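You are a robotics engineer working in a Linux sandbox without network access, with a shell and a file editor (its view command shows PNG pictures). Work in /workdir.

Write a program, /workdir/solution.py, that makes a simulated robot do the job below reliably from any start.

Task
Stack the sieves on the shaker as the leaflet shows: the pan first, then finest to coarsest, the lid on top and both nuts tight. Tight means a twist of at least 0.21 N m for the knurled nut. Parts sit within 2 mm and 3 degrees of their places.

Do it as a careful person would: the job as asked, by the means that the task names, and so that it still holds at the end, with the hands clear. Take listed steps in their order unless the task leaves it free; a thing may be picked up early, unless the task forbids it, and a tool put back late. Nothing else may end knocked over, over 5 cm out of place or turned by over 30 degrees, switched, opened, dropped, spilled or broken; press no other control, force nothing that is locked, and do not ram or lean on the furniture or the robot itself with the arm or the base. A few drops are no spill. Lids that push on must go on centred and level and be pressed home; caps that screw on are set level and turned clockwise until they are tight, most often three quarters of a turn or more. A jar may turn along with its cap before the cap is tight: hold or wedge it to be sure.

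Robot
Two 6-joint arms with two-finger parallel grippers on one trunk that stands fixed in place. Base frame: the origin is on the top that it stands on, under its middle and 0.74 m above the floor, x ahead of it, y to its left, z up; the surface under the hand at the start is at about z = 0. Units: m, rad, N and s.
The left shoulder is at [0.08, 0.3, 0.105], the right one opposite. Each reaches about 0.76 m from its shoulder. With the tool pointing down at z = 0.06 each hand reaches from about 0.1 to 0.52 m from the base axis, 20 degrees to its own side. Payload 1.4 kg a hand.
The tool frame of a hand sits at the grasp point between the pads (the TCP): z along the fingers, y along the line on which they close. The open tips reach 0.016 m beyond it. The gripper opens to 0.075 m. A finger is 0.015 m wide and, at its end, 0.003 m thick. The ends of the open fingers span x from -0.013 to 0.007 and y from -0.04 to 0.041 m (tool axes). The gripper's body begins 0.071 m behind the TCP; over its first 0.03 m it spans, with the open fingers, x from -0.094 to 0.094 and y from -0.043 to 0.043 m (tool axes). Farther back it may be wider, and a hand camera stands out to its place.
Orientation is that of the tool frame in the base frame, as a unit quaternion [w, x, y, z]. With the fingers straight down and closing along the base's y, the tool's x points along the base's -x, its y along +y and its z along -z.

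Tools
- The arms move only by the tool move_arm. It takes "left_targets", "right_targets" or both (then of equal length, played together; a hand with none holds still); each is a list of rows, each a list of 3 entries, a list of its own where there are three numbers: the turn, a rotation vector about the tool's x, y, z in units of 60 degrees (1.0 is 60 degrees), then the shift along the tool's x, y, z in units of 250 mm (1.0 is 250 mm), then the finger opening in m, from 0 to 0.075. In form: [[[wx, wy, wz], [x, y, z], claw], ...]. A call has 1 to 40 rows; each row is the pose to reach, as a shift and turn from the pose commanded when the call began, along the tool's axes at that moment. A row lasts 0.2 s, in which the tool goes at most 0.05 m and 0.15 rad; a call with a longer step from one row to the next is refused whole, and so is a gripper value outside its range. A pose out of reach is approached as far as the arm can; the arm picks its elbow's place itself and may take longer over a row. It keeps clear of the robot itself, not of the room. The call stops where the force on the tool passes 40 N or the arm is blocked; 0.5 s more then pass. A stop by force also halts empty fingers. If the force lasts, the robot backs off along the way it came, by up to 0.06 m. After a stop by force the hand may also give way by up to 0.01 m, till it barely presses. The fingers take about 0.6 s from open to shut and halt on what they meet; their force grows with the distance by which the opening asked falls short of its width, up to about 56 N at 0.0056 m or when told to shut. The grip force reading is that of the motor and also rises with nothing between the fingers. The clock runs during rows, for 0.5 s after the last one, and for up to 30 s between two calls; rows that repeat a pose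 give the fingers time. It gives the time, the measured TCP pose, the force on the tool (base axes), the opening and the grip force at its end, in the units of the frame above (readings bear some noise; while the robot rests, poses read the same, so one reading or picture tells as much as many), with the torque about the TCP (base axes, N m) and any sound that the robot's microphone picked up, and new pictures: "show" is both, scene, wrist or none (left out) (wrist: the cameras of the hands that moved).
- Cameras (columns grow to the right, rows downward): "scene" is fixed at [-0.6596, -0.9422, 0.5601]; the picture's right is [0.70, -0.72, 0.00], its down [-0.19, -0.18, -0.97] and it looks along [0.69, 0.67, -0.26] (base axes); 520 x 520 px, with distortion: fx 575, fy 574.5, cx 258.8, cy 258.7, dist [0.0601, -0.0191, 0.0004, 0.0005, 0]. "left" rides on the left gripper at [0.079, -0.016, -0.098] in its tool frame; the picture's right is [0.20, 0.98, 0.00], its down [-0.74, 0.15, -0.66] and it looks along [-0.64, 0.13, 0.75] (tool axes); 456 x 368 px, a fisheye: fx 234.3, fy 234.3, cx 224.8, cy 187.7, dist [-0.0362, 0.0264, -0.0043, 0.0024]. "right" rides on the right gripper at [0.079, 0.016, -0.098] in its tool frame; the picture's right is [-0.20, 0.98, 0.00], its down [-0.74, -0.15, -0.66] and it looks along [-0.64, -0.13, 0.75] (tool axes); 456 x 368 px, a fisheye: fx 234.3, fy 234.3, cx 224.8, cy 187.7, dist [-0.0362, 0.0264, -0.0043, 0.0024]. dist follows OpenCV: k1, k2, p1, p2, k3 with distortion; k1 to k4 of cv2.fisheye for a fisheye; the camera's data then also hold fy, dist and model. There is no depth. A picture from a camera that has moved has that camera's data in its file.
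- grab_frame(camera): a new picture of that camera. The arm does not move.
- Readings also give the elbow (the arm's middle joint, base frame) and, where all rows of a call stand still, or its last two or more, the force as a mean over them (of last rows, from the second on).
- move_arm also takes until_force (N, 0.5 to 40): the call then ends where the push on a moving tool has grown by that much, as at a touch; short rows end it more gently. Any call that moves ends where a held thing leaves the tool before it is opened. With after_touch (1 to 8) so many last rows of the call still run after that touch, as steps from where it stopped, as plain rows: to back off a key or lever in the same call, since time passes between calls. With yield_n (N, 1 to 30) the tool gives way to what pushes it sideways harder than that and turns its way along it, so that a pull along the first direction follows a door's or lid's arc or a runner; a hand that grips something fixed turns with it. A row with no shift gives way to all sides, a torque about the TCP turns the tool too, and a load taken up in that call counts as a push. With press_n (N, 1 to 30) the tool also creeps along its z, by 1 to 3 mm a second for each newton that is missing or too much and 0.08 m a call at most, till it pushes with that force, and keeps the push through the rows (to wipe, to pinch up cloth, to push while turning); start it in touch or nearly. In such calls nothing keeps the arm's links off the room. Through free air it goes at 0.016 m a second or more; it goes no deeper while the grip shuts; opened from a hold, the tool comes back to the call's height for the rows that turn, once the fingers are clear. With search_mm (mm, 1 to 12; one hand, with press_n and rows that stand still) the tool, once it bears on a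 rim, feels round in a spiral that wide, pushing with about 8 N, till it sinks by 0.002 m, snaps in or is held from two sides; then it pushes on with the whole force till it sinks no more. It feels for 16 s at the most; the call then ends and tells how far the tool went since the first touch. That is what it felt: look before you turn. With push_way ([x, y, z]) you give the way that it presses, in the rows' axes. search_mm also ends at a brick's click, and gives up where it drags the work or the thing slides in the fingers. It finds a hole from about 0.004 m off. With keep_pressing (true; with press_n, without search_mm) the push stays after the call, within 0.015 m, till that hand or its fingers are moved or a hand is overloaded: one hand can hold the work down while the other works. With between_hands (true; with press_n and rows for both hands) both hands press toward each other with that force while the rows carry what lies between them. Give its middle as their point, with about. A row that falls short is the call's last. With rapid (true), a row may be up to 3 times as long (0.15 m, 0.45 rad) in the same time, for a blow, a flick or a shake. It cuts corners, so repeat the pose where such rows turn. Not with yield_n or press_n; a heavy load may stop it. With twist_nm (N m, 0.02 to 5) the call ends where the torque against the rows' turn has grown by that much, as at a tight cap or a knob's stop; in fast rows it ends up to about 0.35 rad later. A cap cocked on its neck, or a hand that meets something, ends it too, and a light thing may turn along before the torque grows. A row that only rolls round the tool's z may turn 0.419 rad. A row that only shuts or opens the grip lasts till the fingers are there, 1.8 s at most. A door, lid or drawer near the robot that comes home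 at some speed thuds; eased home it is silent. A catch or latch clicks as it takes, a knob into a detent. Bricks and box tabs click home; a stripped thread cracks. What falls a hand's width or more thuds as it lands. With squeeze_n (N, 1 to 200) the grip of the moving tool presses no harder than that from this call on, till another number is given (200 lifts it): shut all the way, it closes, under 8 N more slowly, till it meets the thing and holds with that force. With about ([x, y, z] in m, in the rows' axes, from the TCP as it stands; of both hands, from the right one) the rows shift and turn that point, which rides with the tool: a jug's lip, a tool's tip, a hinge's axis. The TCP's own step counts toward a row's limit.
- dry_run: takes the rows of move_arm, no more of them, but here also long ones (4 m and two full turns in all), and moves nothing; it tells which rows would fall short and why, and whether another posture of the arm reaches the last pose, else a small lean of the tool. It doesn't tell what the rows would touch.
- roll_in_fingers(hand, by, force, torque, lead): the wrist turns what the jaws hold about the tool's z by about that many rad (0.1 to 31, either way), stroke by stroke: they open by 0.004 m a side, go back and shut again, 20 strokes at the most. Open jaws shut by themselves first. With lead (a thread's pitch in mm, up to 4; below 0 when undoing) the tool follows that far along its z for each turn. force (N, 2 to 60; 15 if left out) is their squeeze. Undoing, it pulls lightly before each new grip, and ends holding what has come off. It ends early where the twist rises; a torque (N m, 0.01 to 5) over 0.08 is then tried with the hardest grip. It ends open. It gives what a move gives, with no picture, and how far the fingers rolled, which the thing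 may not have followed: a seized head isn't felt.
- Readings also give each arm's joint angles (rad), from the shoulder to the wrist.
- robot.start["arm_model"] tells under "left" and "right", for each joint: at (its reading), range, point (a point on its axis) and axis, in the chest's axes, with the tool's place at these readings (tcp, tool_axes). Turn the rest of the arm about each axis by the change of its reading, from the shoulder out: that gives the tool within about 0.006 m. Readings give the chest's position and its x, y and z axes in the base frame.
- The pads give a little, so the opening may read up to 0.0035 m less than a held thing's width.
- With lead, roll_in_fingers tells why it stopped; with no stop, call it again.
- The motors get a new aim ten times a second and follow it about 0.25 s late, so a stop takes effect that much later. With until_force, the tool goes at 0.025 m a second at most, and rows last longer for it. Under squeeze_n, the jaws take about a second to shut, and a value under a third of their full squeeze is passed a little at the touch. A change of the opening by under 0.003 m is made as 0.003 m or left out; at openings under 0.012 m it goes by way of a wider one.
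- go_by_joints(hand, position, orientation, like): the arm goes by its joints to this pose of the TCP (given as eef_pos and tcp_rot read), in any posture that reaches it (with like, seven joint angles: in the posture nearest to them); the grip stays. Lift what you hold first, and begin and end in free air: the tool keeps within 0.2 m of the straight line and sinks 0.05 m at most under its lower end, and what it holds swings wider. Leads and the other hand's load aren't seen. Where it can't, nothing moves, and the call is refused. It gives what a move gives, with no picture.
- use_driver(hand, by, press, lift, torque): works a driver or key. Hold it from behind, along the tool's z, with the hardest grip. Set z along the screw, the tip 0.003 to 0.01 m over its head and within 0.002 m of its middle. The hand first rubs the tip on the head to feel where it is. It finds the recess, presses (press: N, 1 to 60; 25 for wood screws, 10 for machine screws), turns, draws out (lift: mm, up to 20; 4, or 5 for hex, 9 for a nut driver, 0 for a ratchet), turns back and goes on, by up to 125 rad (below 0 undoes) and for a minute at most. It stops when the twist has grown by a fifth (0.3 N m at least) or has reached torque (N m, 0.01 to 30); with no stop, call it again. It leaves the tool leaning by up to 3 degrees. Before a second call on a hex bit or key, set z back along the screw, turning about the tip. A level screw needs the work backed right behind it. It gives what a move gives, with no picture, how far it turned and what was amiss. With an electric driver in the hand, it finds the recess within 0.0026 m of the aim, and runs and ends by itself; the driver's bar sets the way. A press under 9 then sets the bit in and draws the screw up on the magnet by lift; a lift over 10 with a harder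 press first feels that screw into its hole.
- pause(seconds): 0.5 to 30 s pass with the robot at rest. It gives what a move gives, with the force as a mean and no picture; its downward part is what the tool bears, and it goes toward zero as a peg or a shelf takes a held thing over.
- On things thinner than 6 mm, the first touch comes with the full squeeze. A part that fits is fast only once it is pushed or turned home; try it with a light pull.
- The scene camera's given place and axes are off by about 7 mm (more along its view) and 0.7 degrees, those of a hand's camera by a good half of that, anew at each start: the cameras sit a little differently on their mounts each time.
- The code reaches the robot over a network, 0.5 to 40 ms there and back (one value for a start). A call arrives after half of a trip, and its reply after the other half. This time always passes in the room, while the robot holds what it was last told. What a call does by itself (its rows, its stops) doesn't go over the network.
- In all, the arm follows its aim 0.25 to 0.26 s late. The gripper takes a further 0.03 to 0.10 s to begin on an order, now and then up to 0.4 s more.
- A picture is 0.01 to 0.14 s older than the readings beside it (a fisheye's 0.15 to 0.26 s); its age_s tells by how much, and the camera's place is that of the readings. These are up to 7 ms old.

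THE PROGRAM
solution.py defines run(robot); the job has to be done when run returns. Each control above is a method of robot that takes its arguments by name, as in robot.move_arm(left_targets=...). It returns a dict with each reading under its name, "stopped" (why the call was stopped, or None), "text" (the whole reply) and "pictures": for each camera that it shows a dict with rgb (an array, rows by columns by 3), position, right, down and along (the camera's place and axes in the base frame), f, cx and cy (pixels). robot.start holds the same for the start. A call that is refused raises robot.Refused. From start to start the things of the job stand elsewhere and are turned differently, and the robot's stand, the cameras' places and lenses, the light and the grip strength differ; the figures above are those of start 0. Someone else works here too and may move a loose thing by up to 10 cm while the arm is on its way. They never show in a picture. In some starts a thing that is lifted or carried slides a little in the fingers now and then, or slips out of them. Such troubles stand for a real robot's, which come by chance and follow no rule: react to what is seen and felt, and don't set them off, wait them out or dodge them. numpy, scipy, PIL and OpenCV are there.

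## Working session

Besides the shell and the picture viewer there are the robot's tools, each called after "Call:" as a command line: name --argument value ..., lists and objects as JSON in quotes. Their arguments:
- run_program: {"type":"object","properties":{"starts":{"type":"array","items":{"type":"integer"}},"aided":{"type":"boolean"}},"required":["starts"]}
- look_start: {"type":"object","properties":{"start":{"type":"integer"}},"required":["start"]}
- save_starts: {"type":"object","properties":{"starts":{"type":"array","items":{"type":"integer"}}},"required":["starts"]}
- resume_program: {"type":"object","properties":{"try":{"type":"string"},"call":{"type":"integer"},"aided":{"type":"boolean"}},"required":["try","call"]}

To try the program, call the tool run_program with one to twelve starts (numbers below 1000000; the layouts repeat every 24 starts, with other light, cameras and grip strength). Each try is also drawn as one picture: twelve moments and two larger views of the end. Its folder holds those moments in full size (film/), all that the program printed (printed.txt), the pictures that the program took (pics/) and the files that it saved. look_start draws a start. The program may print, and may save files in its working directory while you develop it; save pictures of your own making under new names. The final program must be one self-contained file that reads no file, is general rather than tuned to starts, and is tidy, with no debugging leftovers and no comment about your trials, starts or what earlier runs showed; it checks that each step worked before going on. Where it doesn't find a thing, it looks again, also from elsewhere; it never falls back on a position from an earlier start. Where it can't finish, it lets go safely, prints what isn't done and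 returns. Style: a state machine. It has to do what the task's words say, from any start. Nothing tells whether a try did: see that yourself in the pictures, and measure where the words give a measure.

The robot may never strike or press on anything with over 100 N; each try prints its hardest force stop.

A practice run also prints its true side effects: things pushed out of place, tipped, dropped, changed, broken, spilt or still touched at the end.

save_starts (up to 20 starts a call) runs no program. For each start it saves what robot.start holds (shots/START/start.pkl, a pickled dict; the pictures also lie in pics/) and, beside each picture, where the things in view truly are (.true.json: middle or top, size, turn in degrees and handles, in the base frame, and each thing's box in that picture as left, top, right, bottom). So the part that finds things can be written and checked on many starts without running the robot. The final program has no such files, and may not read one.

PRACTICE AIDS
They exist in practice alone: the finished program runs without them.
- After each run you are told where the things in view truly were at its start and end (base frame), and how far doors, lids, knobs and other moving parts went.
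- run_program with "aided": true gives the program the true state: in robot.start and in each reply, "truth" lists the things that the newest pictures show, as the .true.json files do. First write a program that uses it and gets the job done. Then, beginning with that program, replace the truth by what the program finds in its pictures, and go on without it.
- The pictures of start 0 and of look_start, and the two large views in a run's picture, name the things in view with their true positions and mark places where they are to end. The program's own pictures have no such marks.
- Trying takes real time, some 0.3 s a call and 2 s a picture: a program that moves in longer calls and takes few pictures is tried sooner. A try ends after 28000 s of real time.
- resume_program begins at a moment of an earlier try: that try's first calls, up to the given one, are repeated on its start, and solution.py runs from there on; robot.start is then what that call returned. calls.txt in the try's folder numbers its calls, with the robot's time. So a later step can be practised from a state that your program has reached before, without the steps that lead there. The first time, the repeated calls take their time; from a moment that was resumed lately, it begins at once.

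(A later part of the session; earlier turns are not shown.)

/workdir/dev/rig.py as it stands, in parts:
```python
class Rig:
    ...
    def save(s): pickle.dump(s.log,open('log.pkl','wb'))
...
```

```bash
cd /workdir; sed -n 1740,2233p solution.py
```

```text
        return False

    def space(self, side):
        return Space(self.world, side, self.world.standing())

    def planner(self, name, ignore=()):
        idle = {side: self.world.joints[side] if side in self.parked else backward(side, stance_pose(self.berth(side)))
                for side in SIDES}
        return Planner(self.world, name, idle, ignore, self.failed)

    def is_clear(self, side, tool, margin):
        return self.space(side).clearance(tool[None], self.arms[side].opening)[0] > margin

    def go(self, stance):
        arm = self.arm
        load = [(name, self.world.in_tool(name)) for name in self.world.holder]
        route = self.space(arm.side).route(stance_of(arm.tool), stance, max(arm.gap, arm.opening), *load)
        if route is None:
            raise Setback('there is no clear way')
        self.parked.discard(arm.side)
        arm.travel(route)

    def berth(self, side):
        """Where an arm waits, out of the other one's way."""
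        space = Space(self.world, side, self.world.standing())
        space.other = []
        stances = np.array([sight(side, 0.2, outward) for outward in (0.8, 0.6, 0.4, 0.2, 0)])
        return stances[space.clearance(stance_pose(stances), 0.075).clip(max=0.025).argmax()]

    def park(self, side):
        if side not in self.parked:
            self.arm = self.arms[side]
            self.go(self.berth(side))
            self.parked.add(side)
            self.look(EVERYTHING)

    def use(self, side):
        self.park(other(side))
        self.arm = self.arms[side]
        return self.arm

    def views_of(self, place):
        """Views (side, stance) of a place on the table; those that are near and have little in the way come first."""
        area, posts = np.r_[place, 0.02] + 0.06 * CIRCLE, self.space('left').posts

        def drawback(view):
            eye = (stance_pose(view[1]) @ camera_mount(view[0]))[:3, 3]
            return length(eye[:2] - place) - unhidden(area, eye, posts).mean()

        return sorted([(side, vantage(side, place + step, swivel)) for side in SIDES for step, swivel in AROUND
                       if length(place - arm_base(side)[:2]) < 0.65], key=drawback)

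    def look_round(self, views, wanted):
        """Take one view (side, stance) after the other until all wanted things are found."""
        for side, stance in views:
            if not self.eyes.lost & set(wanted):
                break
            view = (side, *stance.round(2))
            if view not in self.unreached and self.is_clear(side, stance_pose(stance), 0.02):
                self.use(side).opening = 0.075 if self.arms[side].opening > 0.07 else 0.02
                self.unreached.add(view)
                self.go(stance)
                self.unreached.remove(view)
                self.look(EVERYTHING)

    # -------------------------------------------------------------- measuring a part against its place

    def taking(self):
        """The tool pose at which the plan takes its part, and the offsets through which it comes there."""
        frame = grip_frame(self.plan.name, self.world.pose(self.plan.name))
        return holding(frame, self.plan.heading, self.plan.grasp), way_up(frame)

    def is_as_planned(self):
        """Whether the part that is gone for is seen to lie as it did, with room for the hand."""
        plan = self.plan
        if plan.name not in self.look(EVERYTHING):
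            self.eyes.lost.add(plan.name)
            return False
        pose, (tool, offsets) = self.world.pose(plan.name), self.taking()
        return (length(middle_of(pose) - middle_of(plan.pose)) < 0.02 and length(pose[:3, Z] - plan.pose[:3, Z]) < 0.15
                and (plan.name != 'lid' or abs(wrap(yaw_of(pose) - yaw_of(plan.pose), np.pi)) < 0.12)
                and self.planner(plan.name).ease(plan.side, (shift(offsets) @ tool)[None])[0] > CRAMPED / 2)

    def target(self):
        """The pose at which the plan is to leave its part."""
        plan = self.plan
        if plan.spot is not None:
            return shift([*plan.spot, 0])
        return self.world.pose('shaker') @ seat_in_shaker(plan.name, plan.rod)

    def tool_at(self, offset):
        """The tool pose that brings the held part to an offset (in the shaker's axes) from its target."""
        plan = self.plan
        target = shift(self.world.pose('shaker')[:3, :3] @ offset) @ self.target()
        grasp = inverse(self.world.in_tool(plan.name))
        if plan.place_tilt is not None:
            tool = stance_pose([0, 0, 0, plan.place_heading, plan.place_tilt])
            nut = tool @ inverse(grasp)
            return target @ shift(-np.r_[middle_of(nut)[:2], lowest(plan.name, nut)]) @ tool
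        spin = wrap(plan.place_heading - stance_of(target @ grasp)[3])
        if plan.name == 'lid' and plan.spot is None:
            spin = np.pi * round(spin / np.pi)
        return target @ turn(Z, spin) @ grasp

    def misfit(self, pose):
        """How far the part at this pose is beside its target and above it, and how much it leans."""
        off = inverse(self.target()) @ pose
        aside = length(off[:2, 3])
        if self.plan.name == 'lid':
            aside = length(np.abs(carry(off, [(ROD_Y, 0, 0), (-ROD_Y, 0, 0)])[:, :2]) - (ROD_Y, 0)).max()
        return aside, off[2, 3], lean_of(off)

    def is_home(self, slack):
        """A part that has missed its seat stands high and aslant."""
        aside, above, lean = self.misfit(self.world.pose(self.plan.name))
        if self.plan.name in NUTS:
            return aside < 0.005 * slack and above < 0.005 * slack and lean < 0.25
        return aside < 0.004 * slack and abs(above) < 0.002 * slack and lean < 0.035 * slack

    def is_gripping(self):
        return self.arm.opening == 0 and abs(self.arm.gap - handling(self.plan.name).width) < 0.002 + 0.1 * self.arm.gap

    def check_load(self):
        """Measure how the part lies in the fingers; returns whether it was seen to lie as the plan has it."""
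        name = self.plan.name
        if not self.is_gripping():
            raise Setback(f'the {name} is not in the fingers')
        self.world.allow_slide(name)
        if not self.watch(name, SLID):
            return False
        grasp = inverse(self.world.in_tool(name))
        slid = step_between(holding(np.eye(4), stance_of(grasp)[3], self.plan.grasp), grasp)
        return length(slid[3:]) < 0.25 and abs(slid[2]) < (0.007 if name in NUTS else 0.013)

    # -------------------------------------------------------------- states: finding the things

    def wake(self):
        for side, arm in self.arms.items():
            self.eyes.look(side, arm.gap, EVERYTHING, self.robot.start['pictures'][side])
            arm.anchor()
        return self.draw_back

    def draw_back(self):
        """Bring both hands in towards the robot, with the fingers narrow where they start close to the rods."""
        for side, self.arm in self.arms.items():
            if not self.is_clear(side, self.arm.tool, 0.03):
                self.arm.grip(0.02)
            self.go(sight(side, 0.2, 0))
            self.arm.grip(0.075)
            self.look(EVERYTHING)
        return self.survey

    def survey(self):
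        self.look_round(all_sights(), EVERYTHING)
        return self.choose

    def find(self):
        """Look for the missing things, first where they were last seen or fell, then all over the table."""
        wanted = ['shaker'] if 'shaker' in self.eyes.lost else self.next_parts()
        places = {**self.eyes.fallen, **{name: pose[:2, 3] for name, pose in self.world.standing().items()}}
        views = [view for name in wanted + UNNAMED if name in places for view in self.views_of(places[name])]
        self.look_round(views + all_sights(), wanted)
        self.eyes.name_last_ring()
        if set(wanted) <= self.eyes.lost:
            print(f'The {wanted[0]} is nowhere to be seen.')
            return self.finish
        return self.choose

    def next_parts(self):
        waiting = [name for name in PARTS if name not in self.seated]
        return waiting if set(waiting) <= set(NUTS) else waiting[:1]

    def choose(self):
        """Decide on the next part and on how to take it; where there seems to be no way, look afresh."""
        if not self.next_parts() and not self.given_up:
            return self.next_nut
        if self.given_up or any(self.tries[name] >= MOST_TRIES for name in self.next_parts()):
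            return self.finish
        seen = [name for name in self.next_parts() if name not in self.eyes.lost]
        if not seen or 'shaker' in self.eyes.lost:
            return self.find
        rods = [rod for rod in (1, -1) if rod not in self.seated.values()] if seen[0] in NUTS else [0]
        plans = [self.planner(name).best(rods) for name in seen]
        self.plan = max(filter(None, plans), key=lambda plan: plan.ease - 0.3 * (plan.spot is not None), default=None)
        if self.plan is None:
            print(f'There is no way to bring the {seen[0]} to its place.')
            self.tries[seen[0]] += 3
            self.failed.clear()
            self.eyes.lost.update(seen, UNNAMED)
            return self.find
        self.tries[self.plan.name] += 1
        return self.approach

    # -------------------------------------------------------------- states: moving one part

    def approach(self):
        """Go over the part and make sure that it is still there."""
        self.use(self.plan.side).opening = handling(self.plan.name).opening
        tool, offsets = self.taking()
        self.go(stance_of(shift(offsets[-1]) @ tool))
        return self.take if self.is_as_planned() else self.choose

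    def take(self):
        plan, arm, how = self.plan, self.arm, handling(self.plan.name)
        tool, offsets = self.taking()
        above = shift(0.025 * offsets[1] / length(offsets[1])) @ tool
        arm.move(above)
        arm.settle(above)
        if not self.is_as_planned() or length(self.taking()[0][:3, 3] - tool[:3, 3]) > 0.008:
            return self.retreat
        arm.ease(blend(arm.tool, self.taking()[0], 5), 4)
        arm.grip(0, how.squeeze)
        if not self.is_gripping():
            self.eyes.give_up_on(plan.name)
            raise Setback(f'the fingers missed the {plan.name}')
        shove = 0.0004 + 0.02 * footprint(plan.name)
        self.world.attach(plan.name, arm.side, [shove, 0.002, shove, 0.01, 0.01, 0.02], inverse(plan.grasp)[Y, 3])
        arm.weight_at = carry(self.world.in_tool(plan.name), [0.012 * UP])[0]
        self.eyes.fallen.pop(plan.name, None)
        self.misses = self.hitches = 0
        return self.lift

    def lift(self):
        """Raise the part straight up, clear of the table or of the seat that it missed."""
        name = self.plan.name
        pose, shaker = self.world.pose(name), self.world.pose('shaker')
        self.arm.weight = handling(name).weight
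        height = LIFT
        if length(pose[:2, 3] - shaker[:2, 3]) < 0.09:
            height = seat_in_shaker(name)[2, 3] + way_in(name)[1, 2]
        if height > pose[2, 3] + 0.004:
            self.arm.move(rise(height - pose[2, 3]) @ self.arm.tool)
        return self.carry if self.is_fit_to_seat() else self.put_aside

    def is_fit_to_seat(self):
        """A part that lies badly in the fingers, or has missed its seat too often, is to be taken anew."""
        return self.check_load() and self.misses + 2 * self.hitches < len(PROBES) and not self.given_up

    def put_aside(self):
        """Choose a spot on the table for the held part."""
        if self.plan.spot is None:
            plan = self.planner(self.plan.name).aside(self.plan)
            if plan is None:
                self.misses, self.hitches, self.setbacks = 0, 0, self.setbacks + 1
                return self.bring_over
            self.plan = plan
        return self.carry

    def carry(self):
        if self.plan.spot is not None:
            self.go(stance_of(self.tool_at(LIFT * UP)))
            return self.set_down
        if self.misfit(self.world.pose(self.plan.name))[0] > 0.015:
            front = way_in(self.plan.name)[0]
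            self.go(stance_of(self.tool_at(front)))
            if not self.is_fit_to_seat():
                return self.put_aside
            self.arm.move(self.tool_at(front), 0.05)
            self.arm.settle(self.tool_at(front))
        return self.bring_over

    def bring_over(self):
        over = self.tool_at(way_in(self.plan.name)[1])
        if length(step_between(self.arm.tool, over)[3:]) > 0.2:
            self.go(stance_of(over))
        self.arm.move(over, 0.05)
        return self.line_up

    def set_down(self):
        self.check_load()
        self.arm.move(self.tool_at(0.015 * UP))
        self.check_load()
        self.arm.ease(blend(self.arm.tool, self.tool_at(0 * UP), 5), 2)
        self.arm.unload(self.tool_at(0 * UP))
        return self.let_go

    def line_up(self):
        """Hold the part just over its seat, and correct until the camera finds that it will dip in centred."""
        arm, name, entry = self.arm, self.plan.name, handling(self.plan.name).entry
        probe = PROBES[self.misses % len(PROBES)] * way_ahead(arm.tool)
        self.check_load()
        for round_ in range(6):
            hover = arm.dipped(shift(probe) @ self.tool_at(entry * UP), -HOVER)
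            if length(step_between(arm.tool, hover)[:3]) > 0.006:
                arm.move(hover)
            arm.settle(hover, tries=2)
            self.check_load()
            pose = shift(-probe) @ self.world.pose(name)
            aside, _, lean = self.misfit(arm.dipped(pose, self.misfit(pose)[1] - entry))
            if aside < 0.0009 + 0.0003 * round_ and lean < (0.1 if name in NUTS else 0.025 + 0.004 * round_):
                return self.lower
        raise Setback(f'the {name} could not be lined up')

    def lower(self):
        """Dip the part into the mouth of its seat and shake it down, in stages so that a catch is noticed early."""
        arm, name = self.arm, self.plan.name
        arm.dip(self.misfit(self.world.pose(name))[1] - handling(name).entry + 0.003)
        for height in (0.024, 0) if name == 'lid' else (0,):
            goal = self.tool_at(height * UP)
            arm.ease(blend(arm.tool, goal, int(length(goal[:3, 3] - arm.tool[:3, 3]) / 0.003) + 2), 2)
            if arm.tool[2, 3] - goal[2, 3] > 0.009:
                break
        arm.unload(goal)
        self.check_load()
        if self.is_home(slack=1.5):
            return self.centre if name in RINGS else self.let_go
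        self.misses += 1
        return self.lift

    def centre(self):
        """A ring has some play in its seat, so shift it until it is on the shaker's axis."""
        arm, name, aim = self.arm, self.plan.name, np.zeros(3)
        for _ in range(3):
            off = (self.world.pose(name) - self.target())[:2, 3]
            if length(off) < 0.0008:
                break
            aim[:2] -= off
            arm.weight = RING_HANDLING.weight
            arm.ease(shift(aim) @ self.tool_at(0.001 * UP), 4, 1.3)
            arm.unload(shift(aim) @ self.tool_at(0 * UP))
            self.check_load()
        return self.let_go

    def let_go(self):
        """Open the fingers and rise clear."""
        arm, plan = self.arm, self.plan
        self.world.detach(plan.name, [0] * 6)
        arm.grip(handling(plan.name).release)
        arm.weight = 0
        here = arm.tool
        arm.ease(blend(here, rise(0.012) @ here, 3), 2)
        arm.move(rise(0.04 if plan.spot is None else LIFT) @ here)
        return self.inspect

    def inspect(self):
        """Look whether the part has stayed where it was left, if need be also from farther back."""
        arm, name = self.arm, self.plan.name
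        self.eyes.fixed.add(name)
        seen = self.watch(name, LET_GO)
        back = shift(0.01 * UP - 0.03 * way_ahead(arm.tool)) @ arm.tool
        if not seen and self.is_clear(arm.side, back, 0.01):
            arm.move(back)
            seen = name in self.look()
        self.eyes.fixed.discard(name)
        if seen and self.plan.spot is None and self.is_home(slack=1):
            self.seat(name, self.plan.rod)
        elif not seen or self.plan.place_tilt is not None:
            self.eyes.give_up_on(name)
            self.look([name])
        return self.choose

    def seat(self, name, rod):
        print(f'The {name} is in its place.')
        self.seated[name] = rod
        self.eyes.fixed.add(name)
        self.eyes.fallen.pop(name, None)

        def in_seat(state):
            return inverse(self.world.pose('shaker', state) @ seat_in_shaker(name, rod)) @ self.world.pose(name, state)

        self.world.observe(in_seat, turn(Z, yaw_of(in_seat(None))), np.diag(SEATED ** -2))

    # -------------------------------------------------------------- states: the nuts

    def thread_left(self, name):
        """How far a nut is above the lid."""
        return (inverse(self.world.pose('shaker')) @ self.world.pose(name))[2, 3] - LID_SEAT - BUSH_TOP

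    def stroke(self, opening, **options):
        """Turn the nut clockwise, and swing the open fingers back; returns the angle and the twist that it met."""
        plan, arm = self.plan, self.arm
        axis = shift(self.world.pose(plan.name)[:3, 3])
        self.strokes[plan.name] += 1
        start = stance_of(arm.tool)[3]
        stop = arm.swing(holding(axis, np.linspace(start, plan.place_heading, 15), plan.grasp), opening, **options)
        if stop and 'torque' not in stop:
            raise Setback(stop)
        if abs(arm.gap - NUT_HANDLING.width) > 0.004:
            raise Setback(f'the fingers missed the {plan.name}')
        end, twist = stance_of(arm.tool)[3], MOST_TWIST if stop else arm.reply[arm.side + '_ft_torque'][Z]
        if arm.swing(holding(axis, np.linspace(end, plan.heading, 15), plan.grasp), NUT_HANDLING.release):
            raise Setback(arm.reply['stopped'])
        if not arm.anchored:
            arm.anchor()
        return start - end, twist

    def next_nut(self):
        """Both nuts are run down before either is tightened, since one alone would lever the lid up."""
        waiting = [name for name in NUTS if name not in self.down] or [name for name in NUTS if name not in self.tight]
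        if not waiting:
            return self.review
        self.plan = self.planner(waiting[0], RINGS + ['lid']).strokes()
        if self.plan is None or self.strokes[waiting[0]] > MOST_STROKES:
            print(f'The {waiting[0]} cannot be turned home.')
            return self.finish
        return self.reach_nut

    def reach_nut(self):
        plan, arm = self.plan, self.use(self.plan.side)
        arm.opening = NUT_HANDLING.release
        above = rise(0.025) @ self.taking()[0]
        self.go(stance_of(above))
        arm.settle(above, tries=2)
        self.watch(plan.name, ON_THREAD)
        arm.ease(blend(arm.tool, self.taking()[0], 5), 4)
        return self.tighten if plan.name in self.down else self.run_down

    def run_down(self):
        """Spin the nut with a light grip for up to a turn, and look how far it has come."""
        name, turned = self.plan.name, 0
        while turned < 2 * np.pi and self.thread_left(name) > NEARLY_DOWN:
            angle, _ = self.stroke(LIGHT_GRIP)
            self.world.part(name)[Z] -= THREAD_PITCH * angle / (2 * np.pi)
            turned += angle
        self.arm.ease(self.taking()[0], 4, 1.3)
        self.watch(name, ON_THREAD)
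        if self.thread_left(name) > NEARLY_DOWN + 0.0003:
            return self.run_down if self.strokes[name] <= MOST_STROKES else self.leave_nut
        self.down.add(name)
        return self.tighten if self.down == set(NUTS) else self.leave_nut

    def tighten(self):
        """Turn with the hardest grip until the nut withstands the twist twice; if it gave, the other is tried again."""
        name, withstood = self.plan.name, 0
        while withstood < 2 and self.strokes[name] <= MOST_STROKES:
            if self.stroke(0, twist_nm=MOST_TWIST)[1] > TIGHT_TWIST:
                withstood += 1
            else:
                withstood = 0
                self.tight.clear()
        if withstood == 2:
            self.tight.add(name)
        return self.leave_nut

    def leave_nut(self):
        self.arm.move(rise(0.04) @ self.arm.tool)
        self.watch(self.plan.name, ON_THREAD)
        return self.next_nut

    def review(self):
        """Look whether the lid is level and both nuts bear on it."""
        for name in NUTS:
            self.world.loosen(name, ON_THREAD)
        if self.watch('lid', LET_GO):
            off = inverse(self.world.pose('shaker')) @ self.world.pose('lid')
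            if abs(off[2, 3] - LID_SEAT) > 0.002 or lean_of(off) > np.radians(3):
                del self.seated['lid']
            self.tight = {name for name in self.tight if self.thread_left(name) < 0.002}
        return self.finish

    # -------------------------------------------------------------- states: setbacks and the end

    def recover(self):
        """Find out what the hand holds after a setback."""
        arm = self.arm
        if not arm.anchored:
            arm.anchor()
        for name in list(self.world.holder):
            if self.is_gripping():
                self.hitches += 1
                return self.lift
            self.eyes.give_up_on(name)
            arm.weight = 0
        if self.plan and arm.opening < handling(self.plan.name).width:
            arm.grip(handling(self.plan.name).opening)
        return self.retreat

    def retreat(self):
        """Get the empty hand clear of what it is close to."""
        arm = self.arm
        higher = rise(0.04) @ arm.tool
        here, there = self.space(arm.side).clearance(np.array([arm.tool, higher]), arm.opening)
        if here < 0.025 and there > here:
            arm.move(higher)
        self.look(EVERYTHING)
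        return self.choose

    def let_down(self):
        """The last resort for a part that is still held: lower it until it rests on something, and let go."""
        arm, name = self.arm, self.plan.name
        on_table = rise(-lowest(name, self.world.pose(name))) @ arm.tool
        arm.play(arm.lead(blend(arm.tool, on_table, 12), 0.03), until_force=20)
        arm.grip(handling(name).release)
        arm.move(rise(0.04) @ arm.tool)

    def finish(self):
        self.given_up = True
        for side in SIDES:
            self.park(side)
        return None


def run(robot):
    Job(robot).run()
```

```bash
cd /workdir; cat > dev/montage.py <<'EOF'
"""montage.py run first last [cols] [scale]: the program's pictures with numbers in that range"""
import sys, glob, os
from PIL import Image, ImageDraw
run, a, b = sys.argv[1], int(sys.argv[2]), int(sys.argv[3])
cols = int(sys.argv[4]) if len(sys.argv) > 4 else 5
sc = float(sys.argv[5]) if len(sys.argv) > 5 else 0.75
num = lambda f: int(os.path.basename(f).split('_')[0])
fs = [f for f in sorted(glob.glob(f'runs/{run}/pics/*.png'), key=num) if a <= num(f) <= b]
W, H = int(456*sc), int(368*sc)
im = Image.new('RGB', (W*cols, H*((len(fs)+cols-1)//cols)))
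d = ImageDraw.Draw(im)
for i, f in enumerate(fs):
    x, y = i % cols*W, i//cols*H
    im.paste(Image.open(f).convert('RGB').resize((W, H)), (x, y)); d.text((x+3, y+3), os.path.basename(f), fill=(255, 0, 0))
im.save('view/a.png'); print(len(fs))
EOF
ls runs/034_start79/pics/*.png | sed 's/.*\///' | sort -n | tr '\n' ' '; echo; grep -v "move_arm$\|grab_frame$\|go_by_joints$" runs/034_start79/calls.txt | head; cat runs/034_start79/pics/$(ls runs/034_start79/pics | sort -n | grep json | tail -1)
```

```text
000_left.png 000_right.png 000_scene.png 007_left.png 011_right.png 013_right.png 016_left.png 019_left.png 021_left.png 024_left.png 026_right.png 029_right.png 033_right.png 038_right.png 041_right.png 046_right.png 050_right.png 053_right.png 058_right.png 062_right.png 067_right.png 070_right.png 072_left.png 076_left.png 081_left.png 084_left.png 089_left.png 092_left.png 097_left.png 102_left.png 104_left.png 107_right.png 110_right.png 115_right.png 117_right.png 122_right.png 125_right.png 130_right.png 133_right.png 138_right.png 140_right.png 143_left.png 146_left.png 151_left.png 153_left.png 158_left.png 161_left.png 165_left.png 170_left.png 172_left.png 176_left.png 180_left.png 182_left.png 187_left.png 192_left.png 196_left.png 200_left.png 203_left.png 206_left.png 210_left.png 213_left.png 217_left.png 221_left.png 226_left.png 229_left.png 233_left.png 236_left.png 238_right.png 241_right.png 245_right.png 247_right.png 250_right.png 256_right.png 258_right.png 260_left.png 264_left.png 268_left.png 270_left.png 275_left.png 278_left.png 281_left.png 287_left.png 291_left.png 293_left.png 296_left.png 300_left.png 303_left.png 307_left.png 310_left.png 314_left.png 318_left.png 321_left.png 324_left.png 328_left.png 332_left.png 334_left.png 337_left.png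 340_left.png 344_left.png 348_left.png 350_left.png 353_left.png 356_left.png 362_left.png 364_left.png 367_right.png 370_right.png 374_right.png 376_right.png 378_right.png 384_right.png 387_right.png 389_left.png 392_left.png 396_left.png 398_left.png 402_left.png 405_left.png 410_left.png 414_left.png 417_left.png 431_left.png 444_left.png 457_left.png 469_left.png 476_left.png 478_left.png 481_left.png 495_left.png 496_left.png 508_left.png 521_left.png 533_left.png 559_left.png 562_left.png 578_left.png 582_left.png 591_left.png 592_left.png 594_left.png 
{"position": [0.1281, 0.3472, 0.2435], "right": [-0.8431, 0.5372, 0.0237], "down": [0.4056, 0.6064, 0.684], "along": [0.353, 0.5862, -0.7292], "f": 234.3, "cx": 224.8, "cy": 187.7, "fy": 234.3, "dist": [-0.0362, 0.0264, -0.0043, 0.0024], "model": "fisheye", "age_s": 0.219}
```

```bash
cd /workdir; python dev/montage.py 034_start79 290 365 5 0.8
```

```text
23
```

View /workdir/view/a.png

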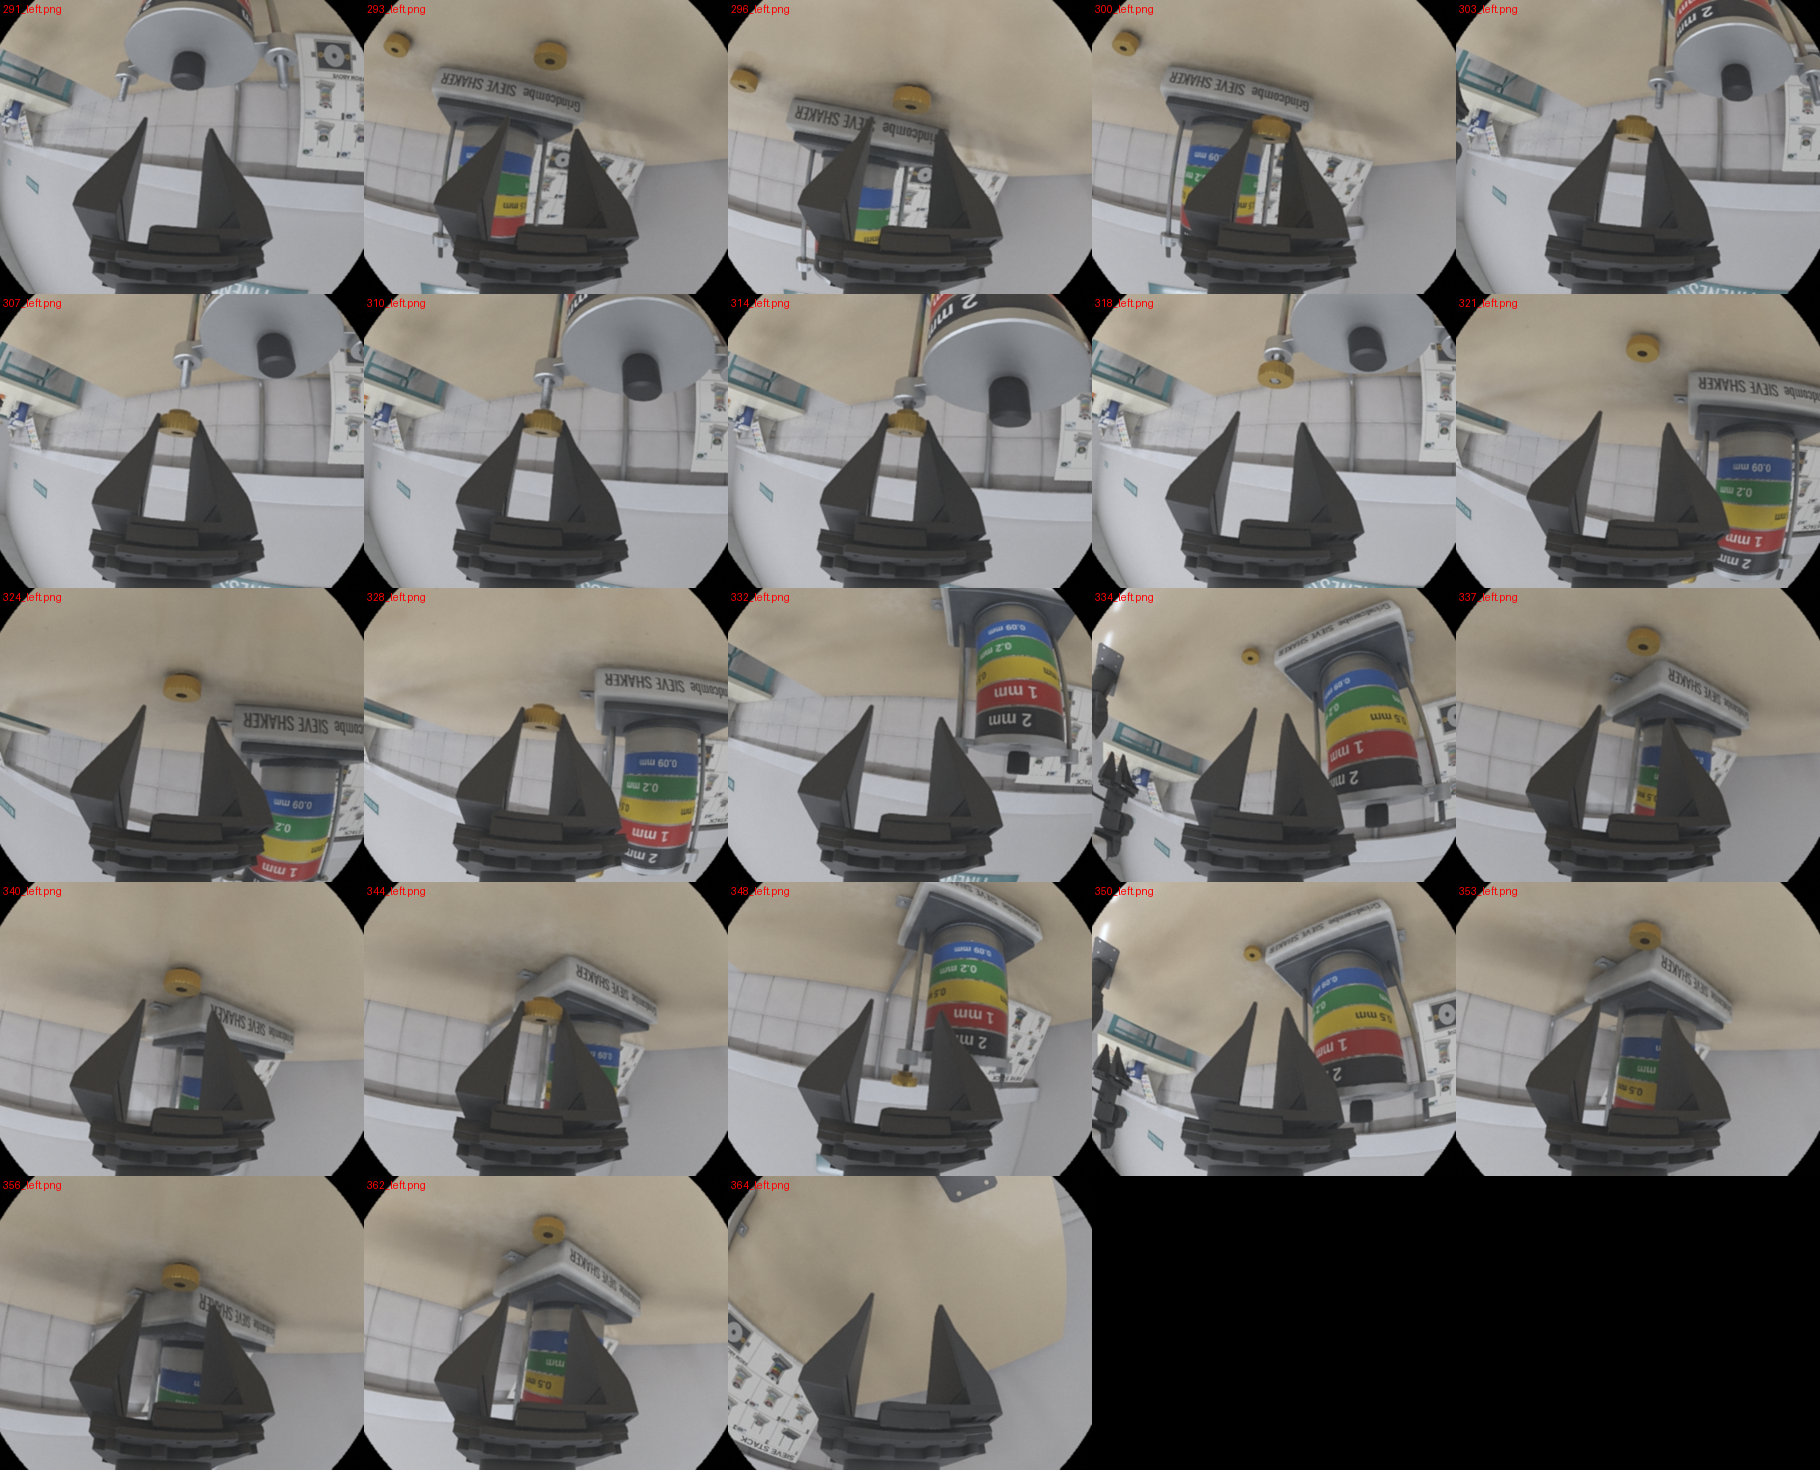

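```bash
cd /workdir; for f in runs/02[3-9]_*/printed.txt runs/034_*/printed.txt; do awk -v F=$f '/is in its place/{n++} /Setback/{printf "%s part#%d %s\n", F, n+1, substr($0,1,90)}' $f; done | sed 's/runs\///; s/\/printed.txt//' | grep -v "^02[46]" | cut -c1-140; ls runs/034_start73/pics/*.png | sed 's/.*\///' | sort -n | tr '\n' ' '; echo;  ls runs/034_start75/pics/*.png | sed 's/.*\///' | sort -n | tr '\n' ' '
```

```text
025_start27 part#9 Setback in lift: stopped in row 8 (left hand): the held thing left the tool; the commanded
025_start27 part#9 Setback in lift: stopped in row 7 (left hand): the held thing left the tool; the commanded
025_start27 part#9 Setback in carry: stopped in row 6 (left hand): the held thing left the tool; the commande
025_start30 part#3 Setback in lift: stopped in row 6 (right hand): the held thing left the tool; the commande
025_start38 part#4 Setback in lift: stopped in row 9 (left hand): the held thing left the tool; the commanded
027_start48 part#5 Setback in carry: stopped in row 16 (left hand): the held thing left the tool; the command
027_start50 part#2 Setback in lift: stopped in row 7 (left hand): the held thing left the tool; the commanded
027_start60 part#2 Setback in lift: stopped in row 8 (left hand): the held thing left the tool; the commanded
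027_start70 part#7 Setback in lift: stopped in row 9 (left hand): the arm was blocked; the commanded pose is 
034_start73 part#3 Setback in lift: stopped in row 6 (right hand): the held thing left the tool; the commande
034_start73 part#9 Setback in take: the fingers missed the second nut.
034_start75 part#9 Setback in take: the fingers missed the second nut.
034_start76 part#6 Setback in lift: stopped in row 7 (left hand): the held thing left the tool; the commanded
034_start76 part#9 Setback in carry: stopped in row 12 (right hand): the held thing left the tool; the comman
034_start76 part#9 Setback in carry: stopped in row 17 (left hand): the held thing left the tool; the command
034_start77 part#4 Setback in carry: stopped in row 6 (left hand): the held thing left the tool; the commande
034_start79 part#9 Setback in carry: stopped in row 6 (left hand): the held thing left the tool; the commande
034_start79 part#9 Setback in carry: stopped in row 6 (left hand): the held thing left the tool; the commande
034_start79 part#9 Setback in lift: stopped in row 8 (left hand): the held thing left the tool; the commanded
034_start81 part#7 Setback in lift: stopped in row 7 (right hand): the held thing left the tool; the commande
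034_start81 part#9 Setback in set_down: stopped in row 8 (left hand): the held thing left the tool; the comma
034_start82 part#4 Setback in lift: stopped in row 7 (left hand): the held thing left the tool; the commanded
000_left.png 000_right.png 000_scene.png 007_left.png 011_right.png 014_right.png 016_left.png 019_left.png 021_left.png 024_left.png 026_right.png 030_right.png 035_right.png 038_right.png 043_right.png 049_right.png 052_right.png 055_right.png 060_right.png 064_right.png 068_right.png 071_right.png 076_right.png 079_right.png 082_right.png 087_right.png 090_right.png 095_right.png 098_right.png 101_right.png 103_right.png 108_right.png 111_right.png 116_right.png 119_right.png 122_right.png 129_right.png 132_right.png 135_right.png 140_right.png 142_right.png 147_right.png 151_right.png 154_right.png 157_right.png 162_right.png 165_right.png 169_right.png 172_right.png 174_left.png 177_left.png 182_left.png 184_left.png 188_left.png 192_left.png 196_left.png 200_left.png 203_left.png 206_left.png 210_left.png 213_left.png 217_left.png 220_left.png 222_left.png 227_left.png 231_left.png 233_left.png 237_left.png 241_left.png 243_left.png 247_left.png 251_left.png 255_left.png 259_left.png 261_left.png 264_right.png 267_right.png 271_right.png 273_right.png 275_right.png 282_right.png 284_right.png 286_left.png 289_left.png 294_left.png 296_left.png 300_left.png 304_left.png 310_left.png 314_left.png 316_left.png 318_right.png 320_right.png 322_right.png 325_left.png 328_left.png 332_left.png 334_left.png 338_left.png 342_left.png 344_left.png 348_left.png 352_left.png 354_left.png 357_left.png 363_left.png 365_left.png 368_left.png 372_left.png 374_left.png 379_left.png 383_left.png 385_left.png 389_left.png 393_left.png 396_left.png 410_left.png 423_left.png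 436_left.png 449_left.png 455_left.png 457_left.png 460_left.png 474_left.png 487_left.png 499_left.png 512_left.png 536_left.png 539_left.png 556_left.png 560_left.png 570_left.png 571_left.png 573_left.png 
000_left.png 000_right.png 000_scene.png 008_left.png 012_right.png 015_right.png 017_left.png 020_left.png 024_left.png 029_left.png 032_left.png 037_left.png 043_left.png 046_left.png 051_left.png 055_left.png 060_left.png 062_left.png 066_left.png 071_left.png 074_left.png 079_left.png 083_left.png 085_left.png 090_left.png 094_left.png 099_left.png 101_left.png 105_left.png 109_left.png 112_left.png 116_left.png 120_left.png 125_left.png 129_left.png 132_left.png 135_left.png 140_left.png 142_left.png 147_left.png 152_left.png 156_left.png 160_left.png 163_left.png 166_left.png 170_left.png 173_left.png 177_left.png 180_left.png 185_left.png 189_left.png 192_left.png 195_left.png 199_left.png 202_left.png 206_left.png 209_left.png 214_left.png 217_left.png 221_left.png 223_left.png 226_right.png 229_right.png 233_right.png 235_right.png 238_right.png 244_right.png 246_right.png 249_left.png 252_left.png 256_left.png 258_left.png 263_left.png 267_left.png 273_left.png 277_left.png 279_left.png 282_left.png 286_left.png 289_left.png 293_left.png 296_left.png 300_left.png 305_left.png 307_left.png 310_left.png 315_left.png 318_left.png 320_right.png 323_right.png 327_right.png 329_right.png 332_right.png 338_right.png 340_right.png 342_left.png 345_left.png 350_left.png 352_left.png 356_left.png 360_left.png 362_left.png 367_left.png 371_left.png 375_left.png 389_left.png 402_left.png 415_left.png 428_left.png 430_left.png 433_left.png 447_left.png 460_left.png 472_left.png 485_left.png 512_left.png 515_left.png 536_left.png 540_left.png 549_left.png 550_left.png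 552_left.png 
```

```bash
cd /workdir; python dev/montage.py 034_start73 314 375 5 0.8
```

```text
21
```

View /workdir/view/a.png

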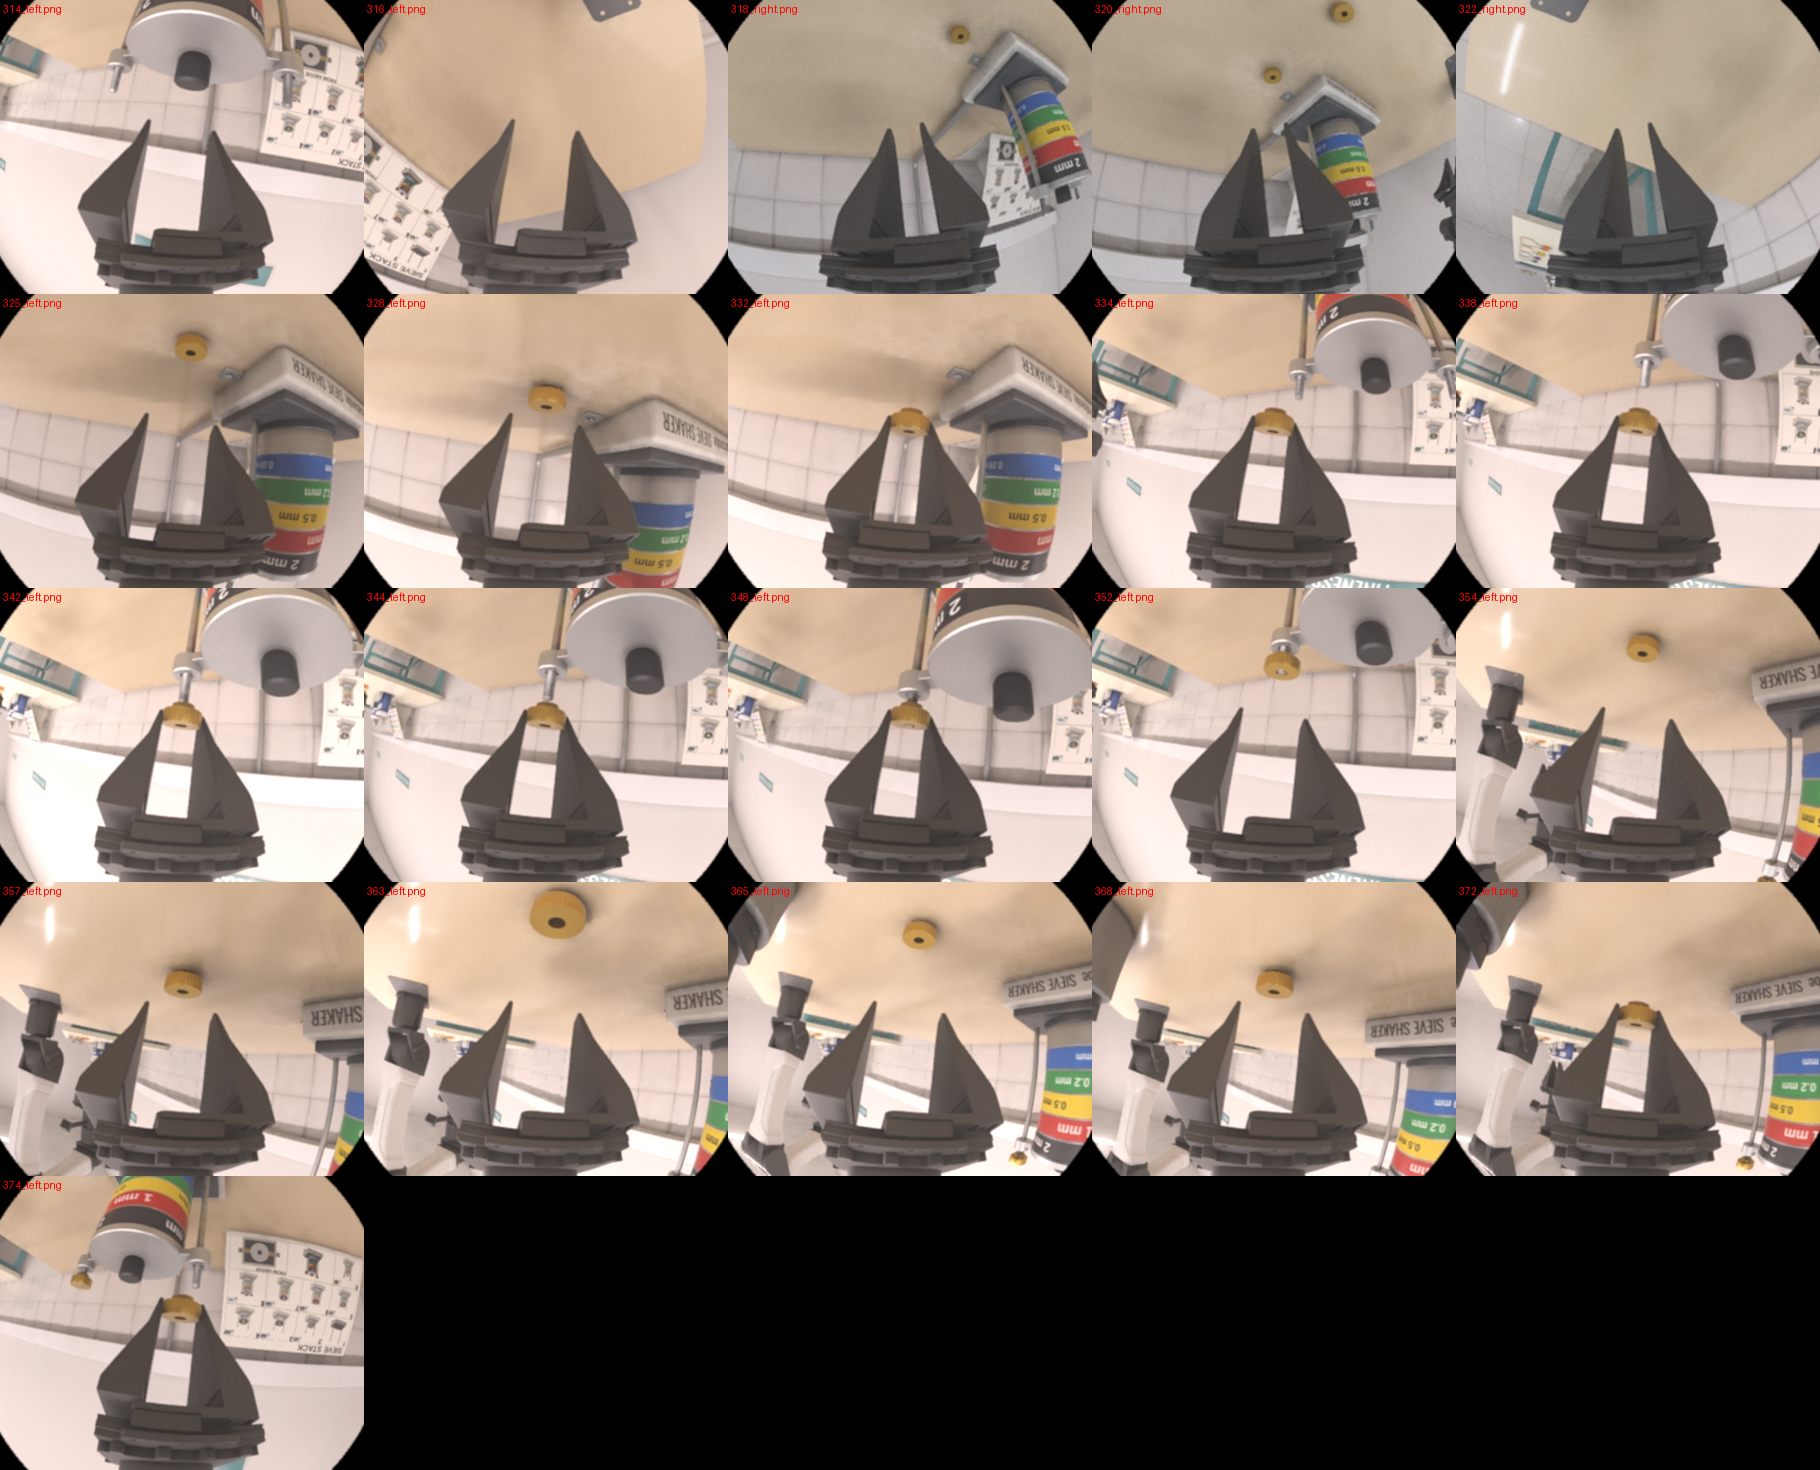

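```bash
cd /workdir; python dev/montage.py 034_start75 300 352 5 0.8
```

```text
17
```

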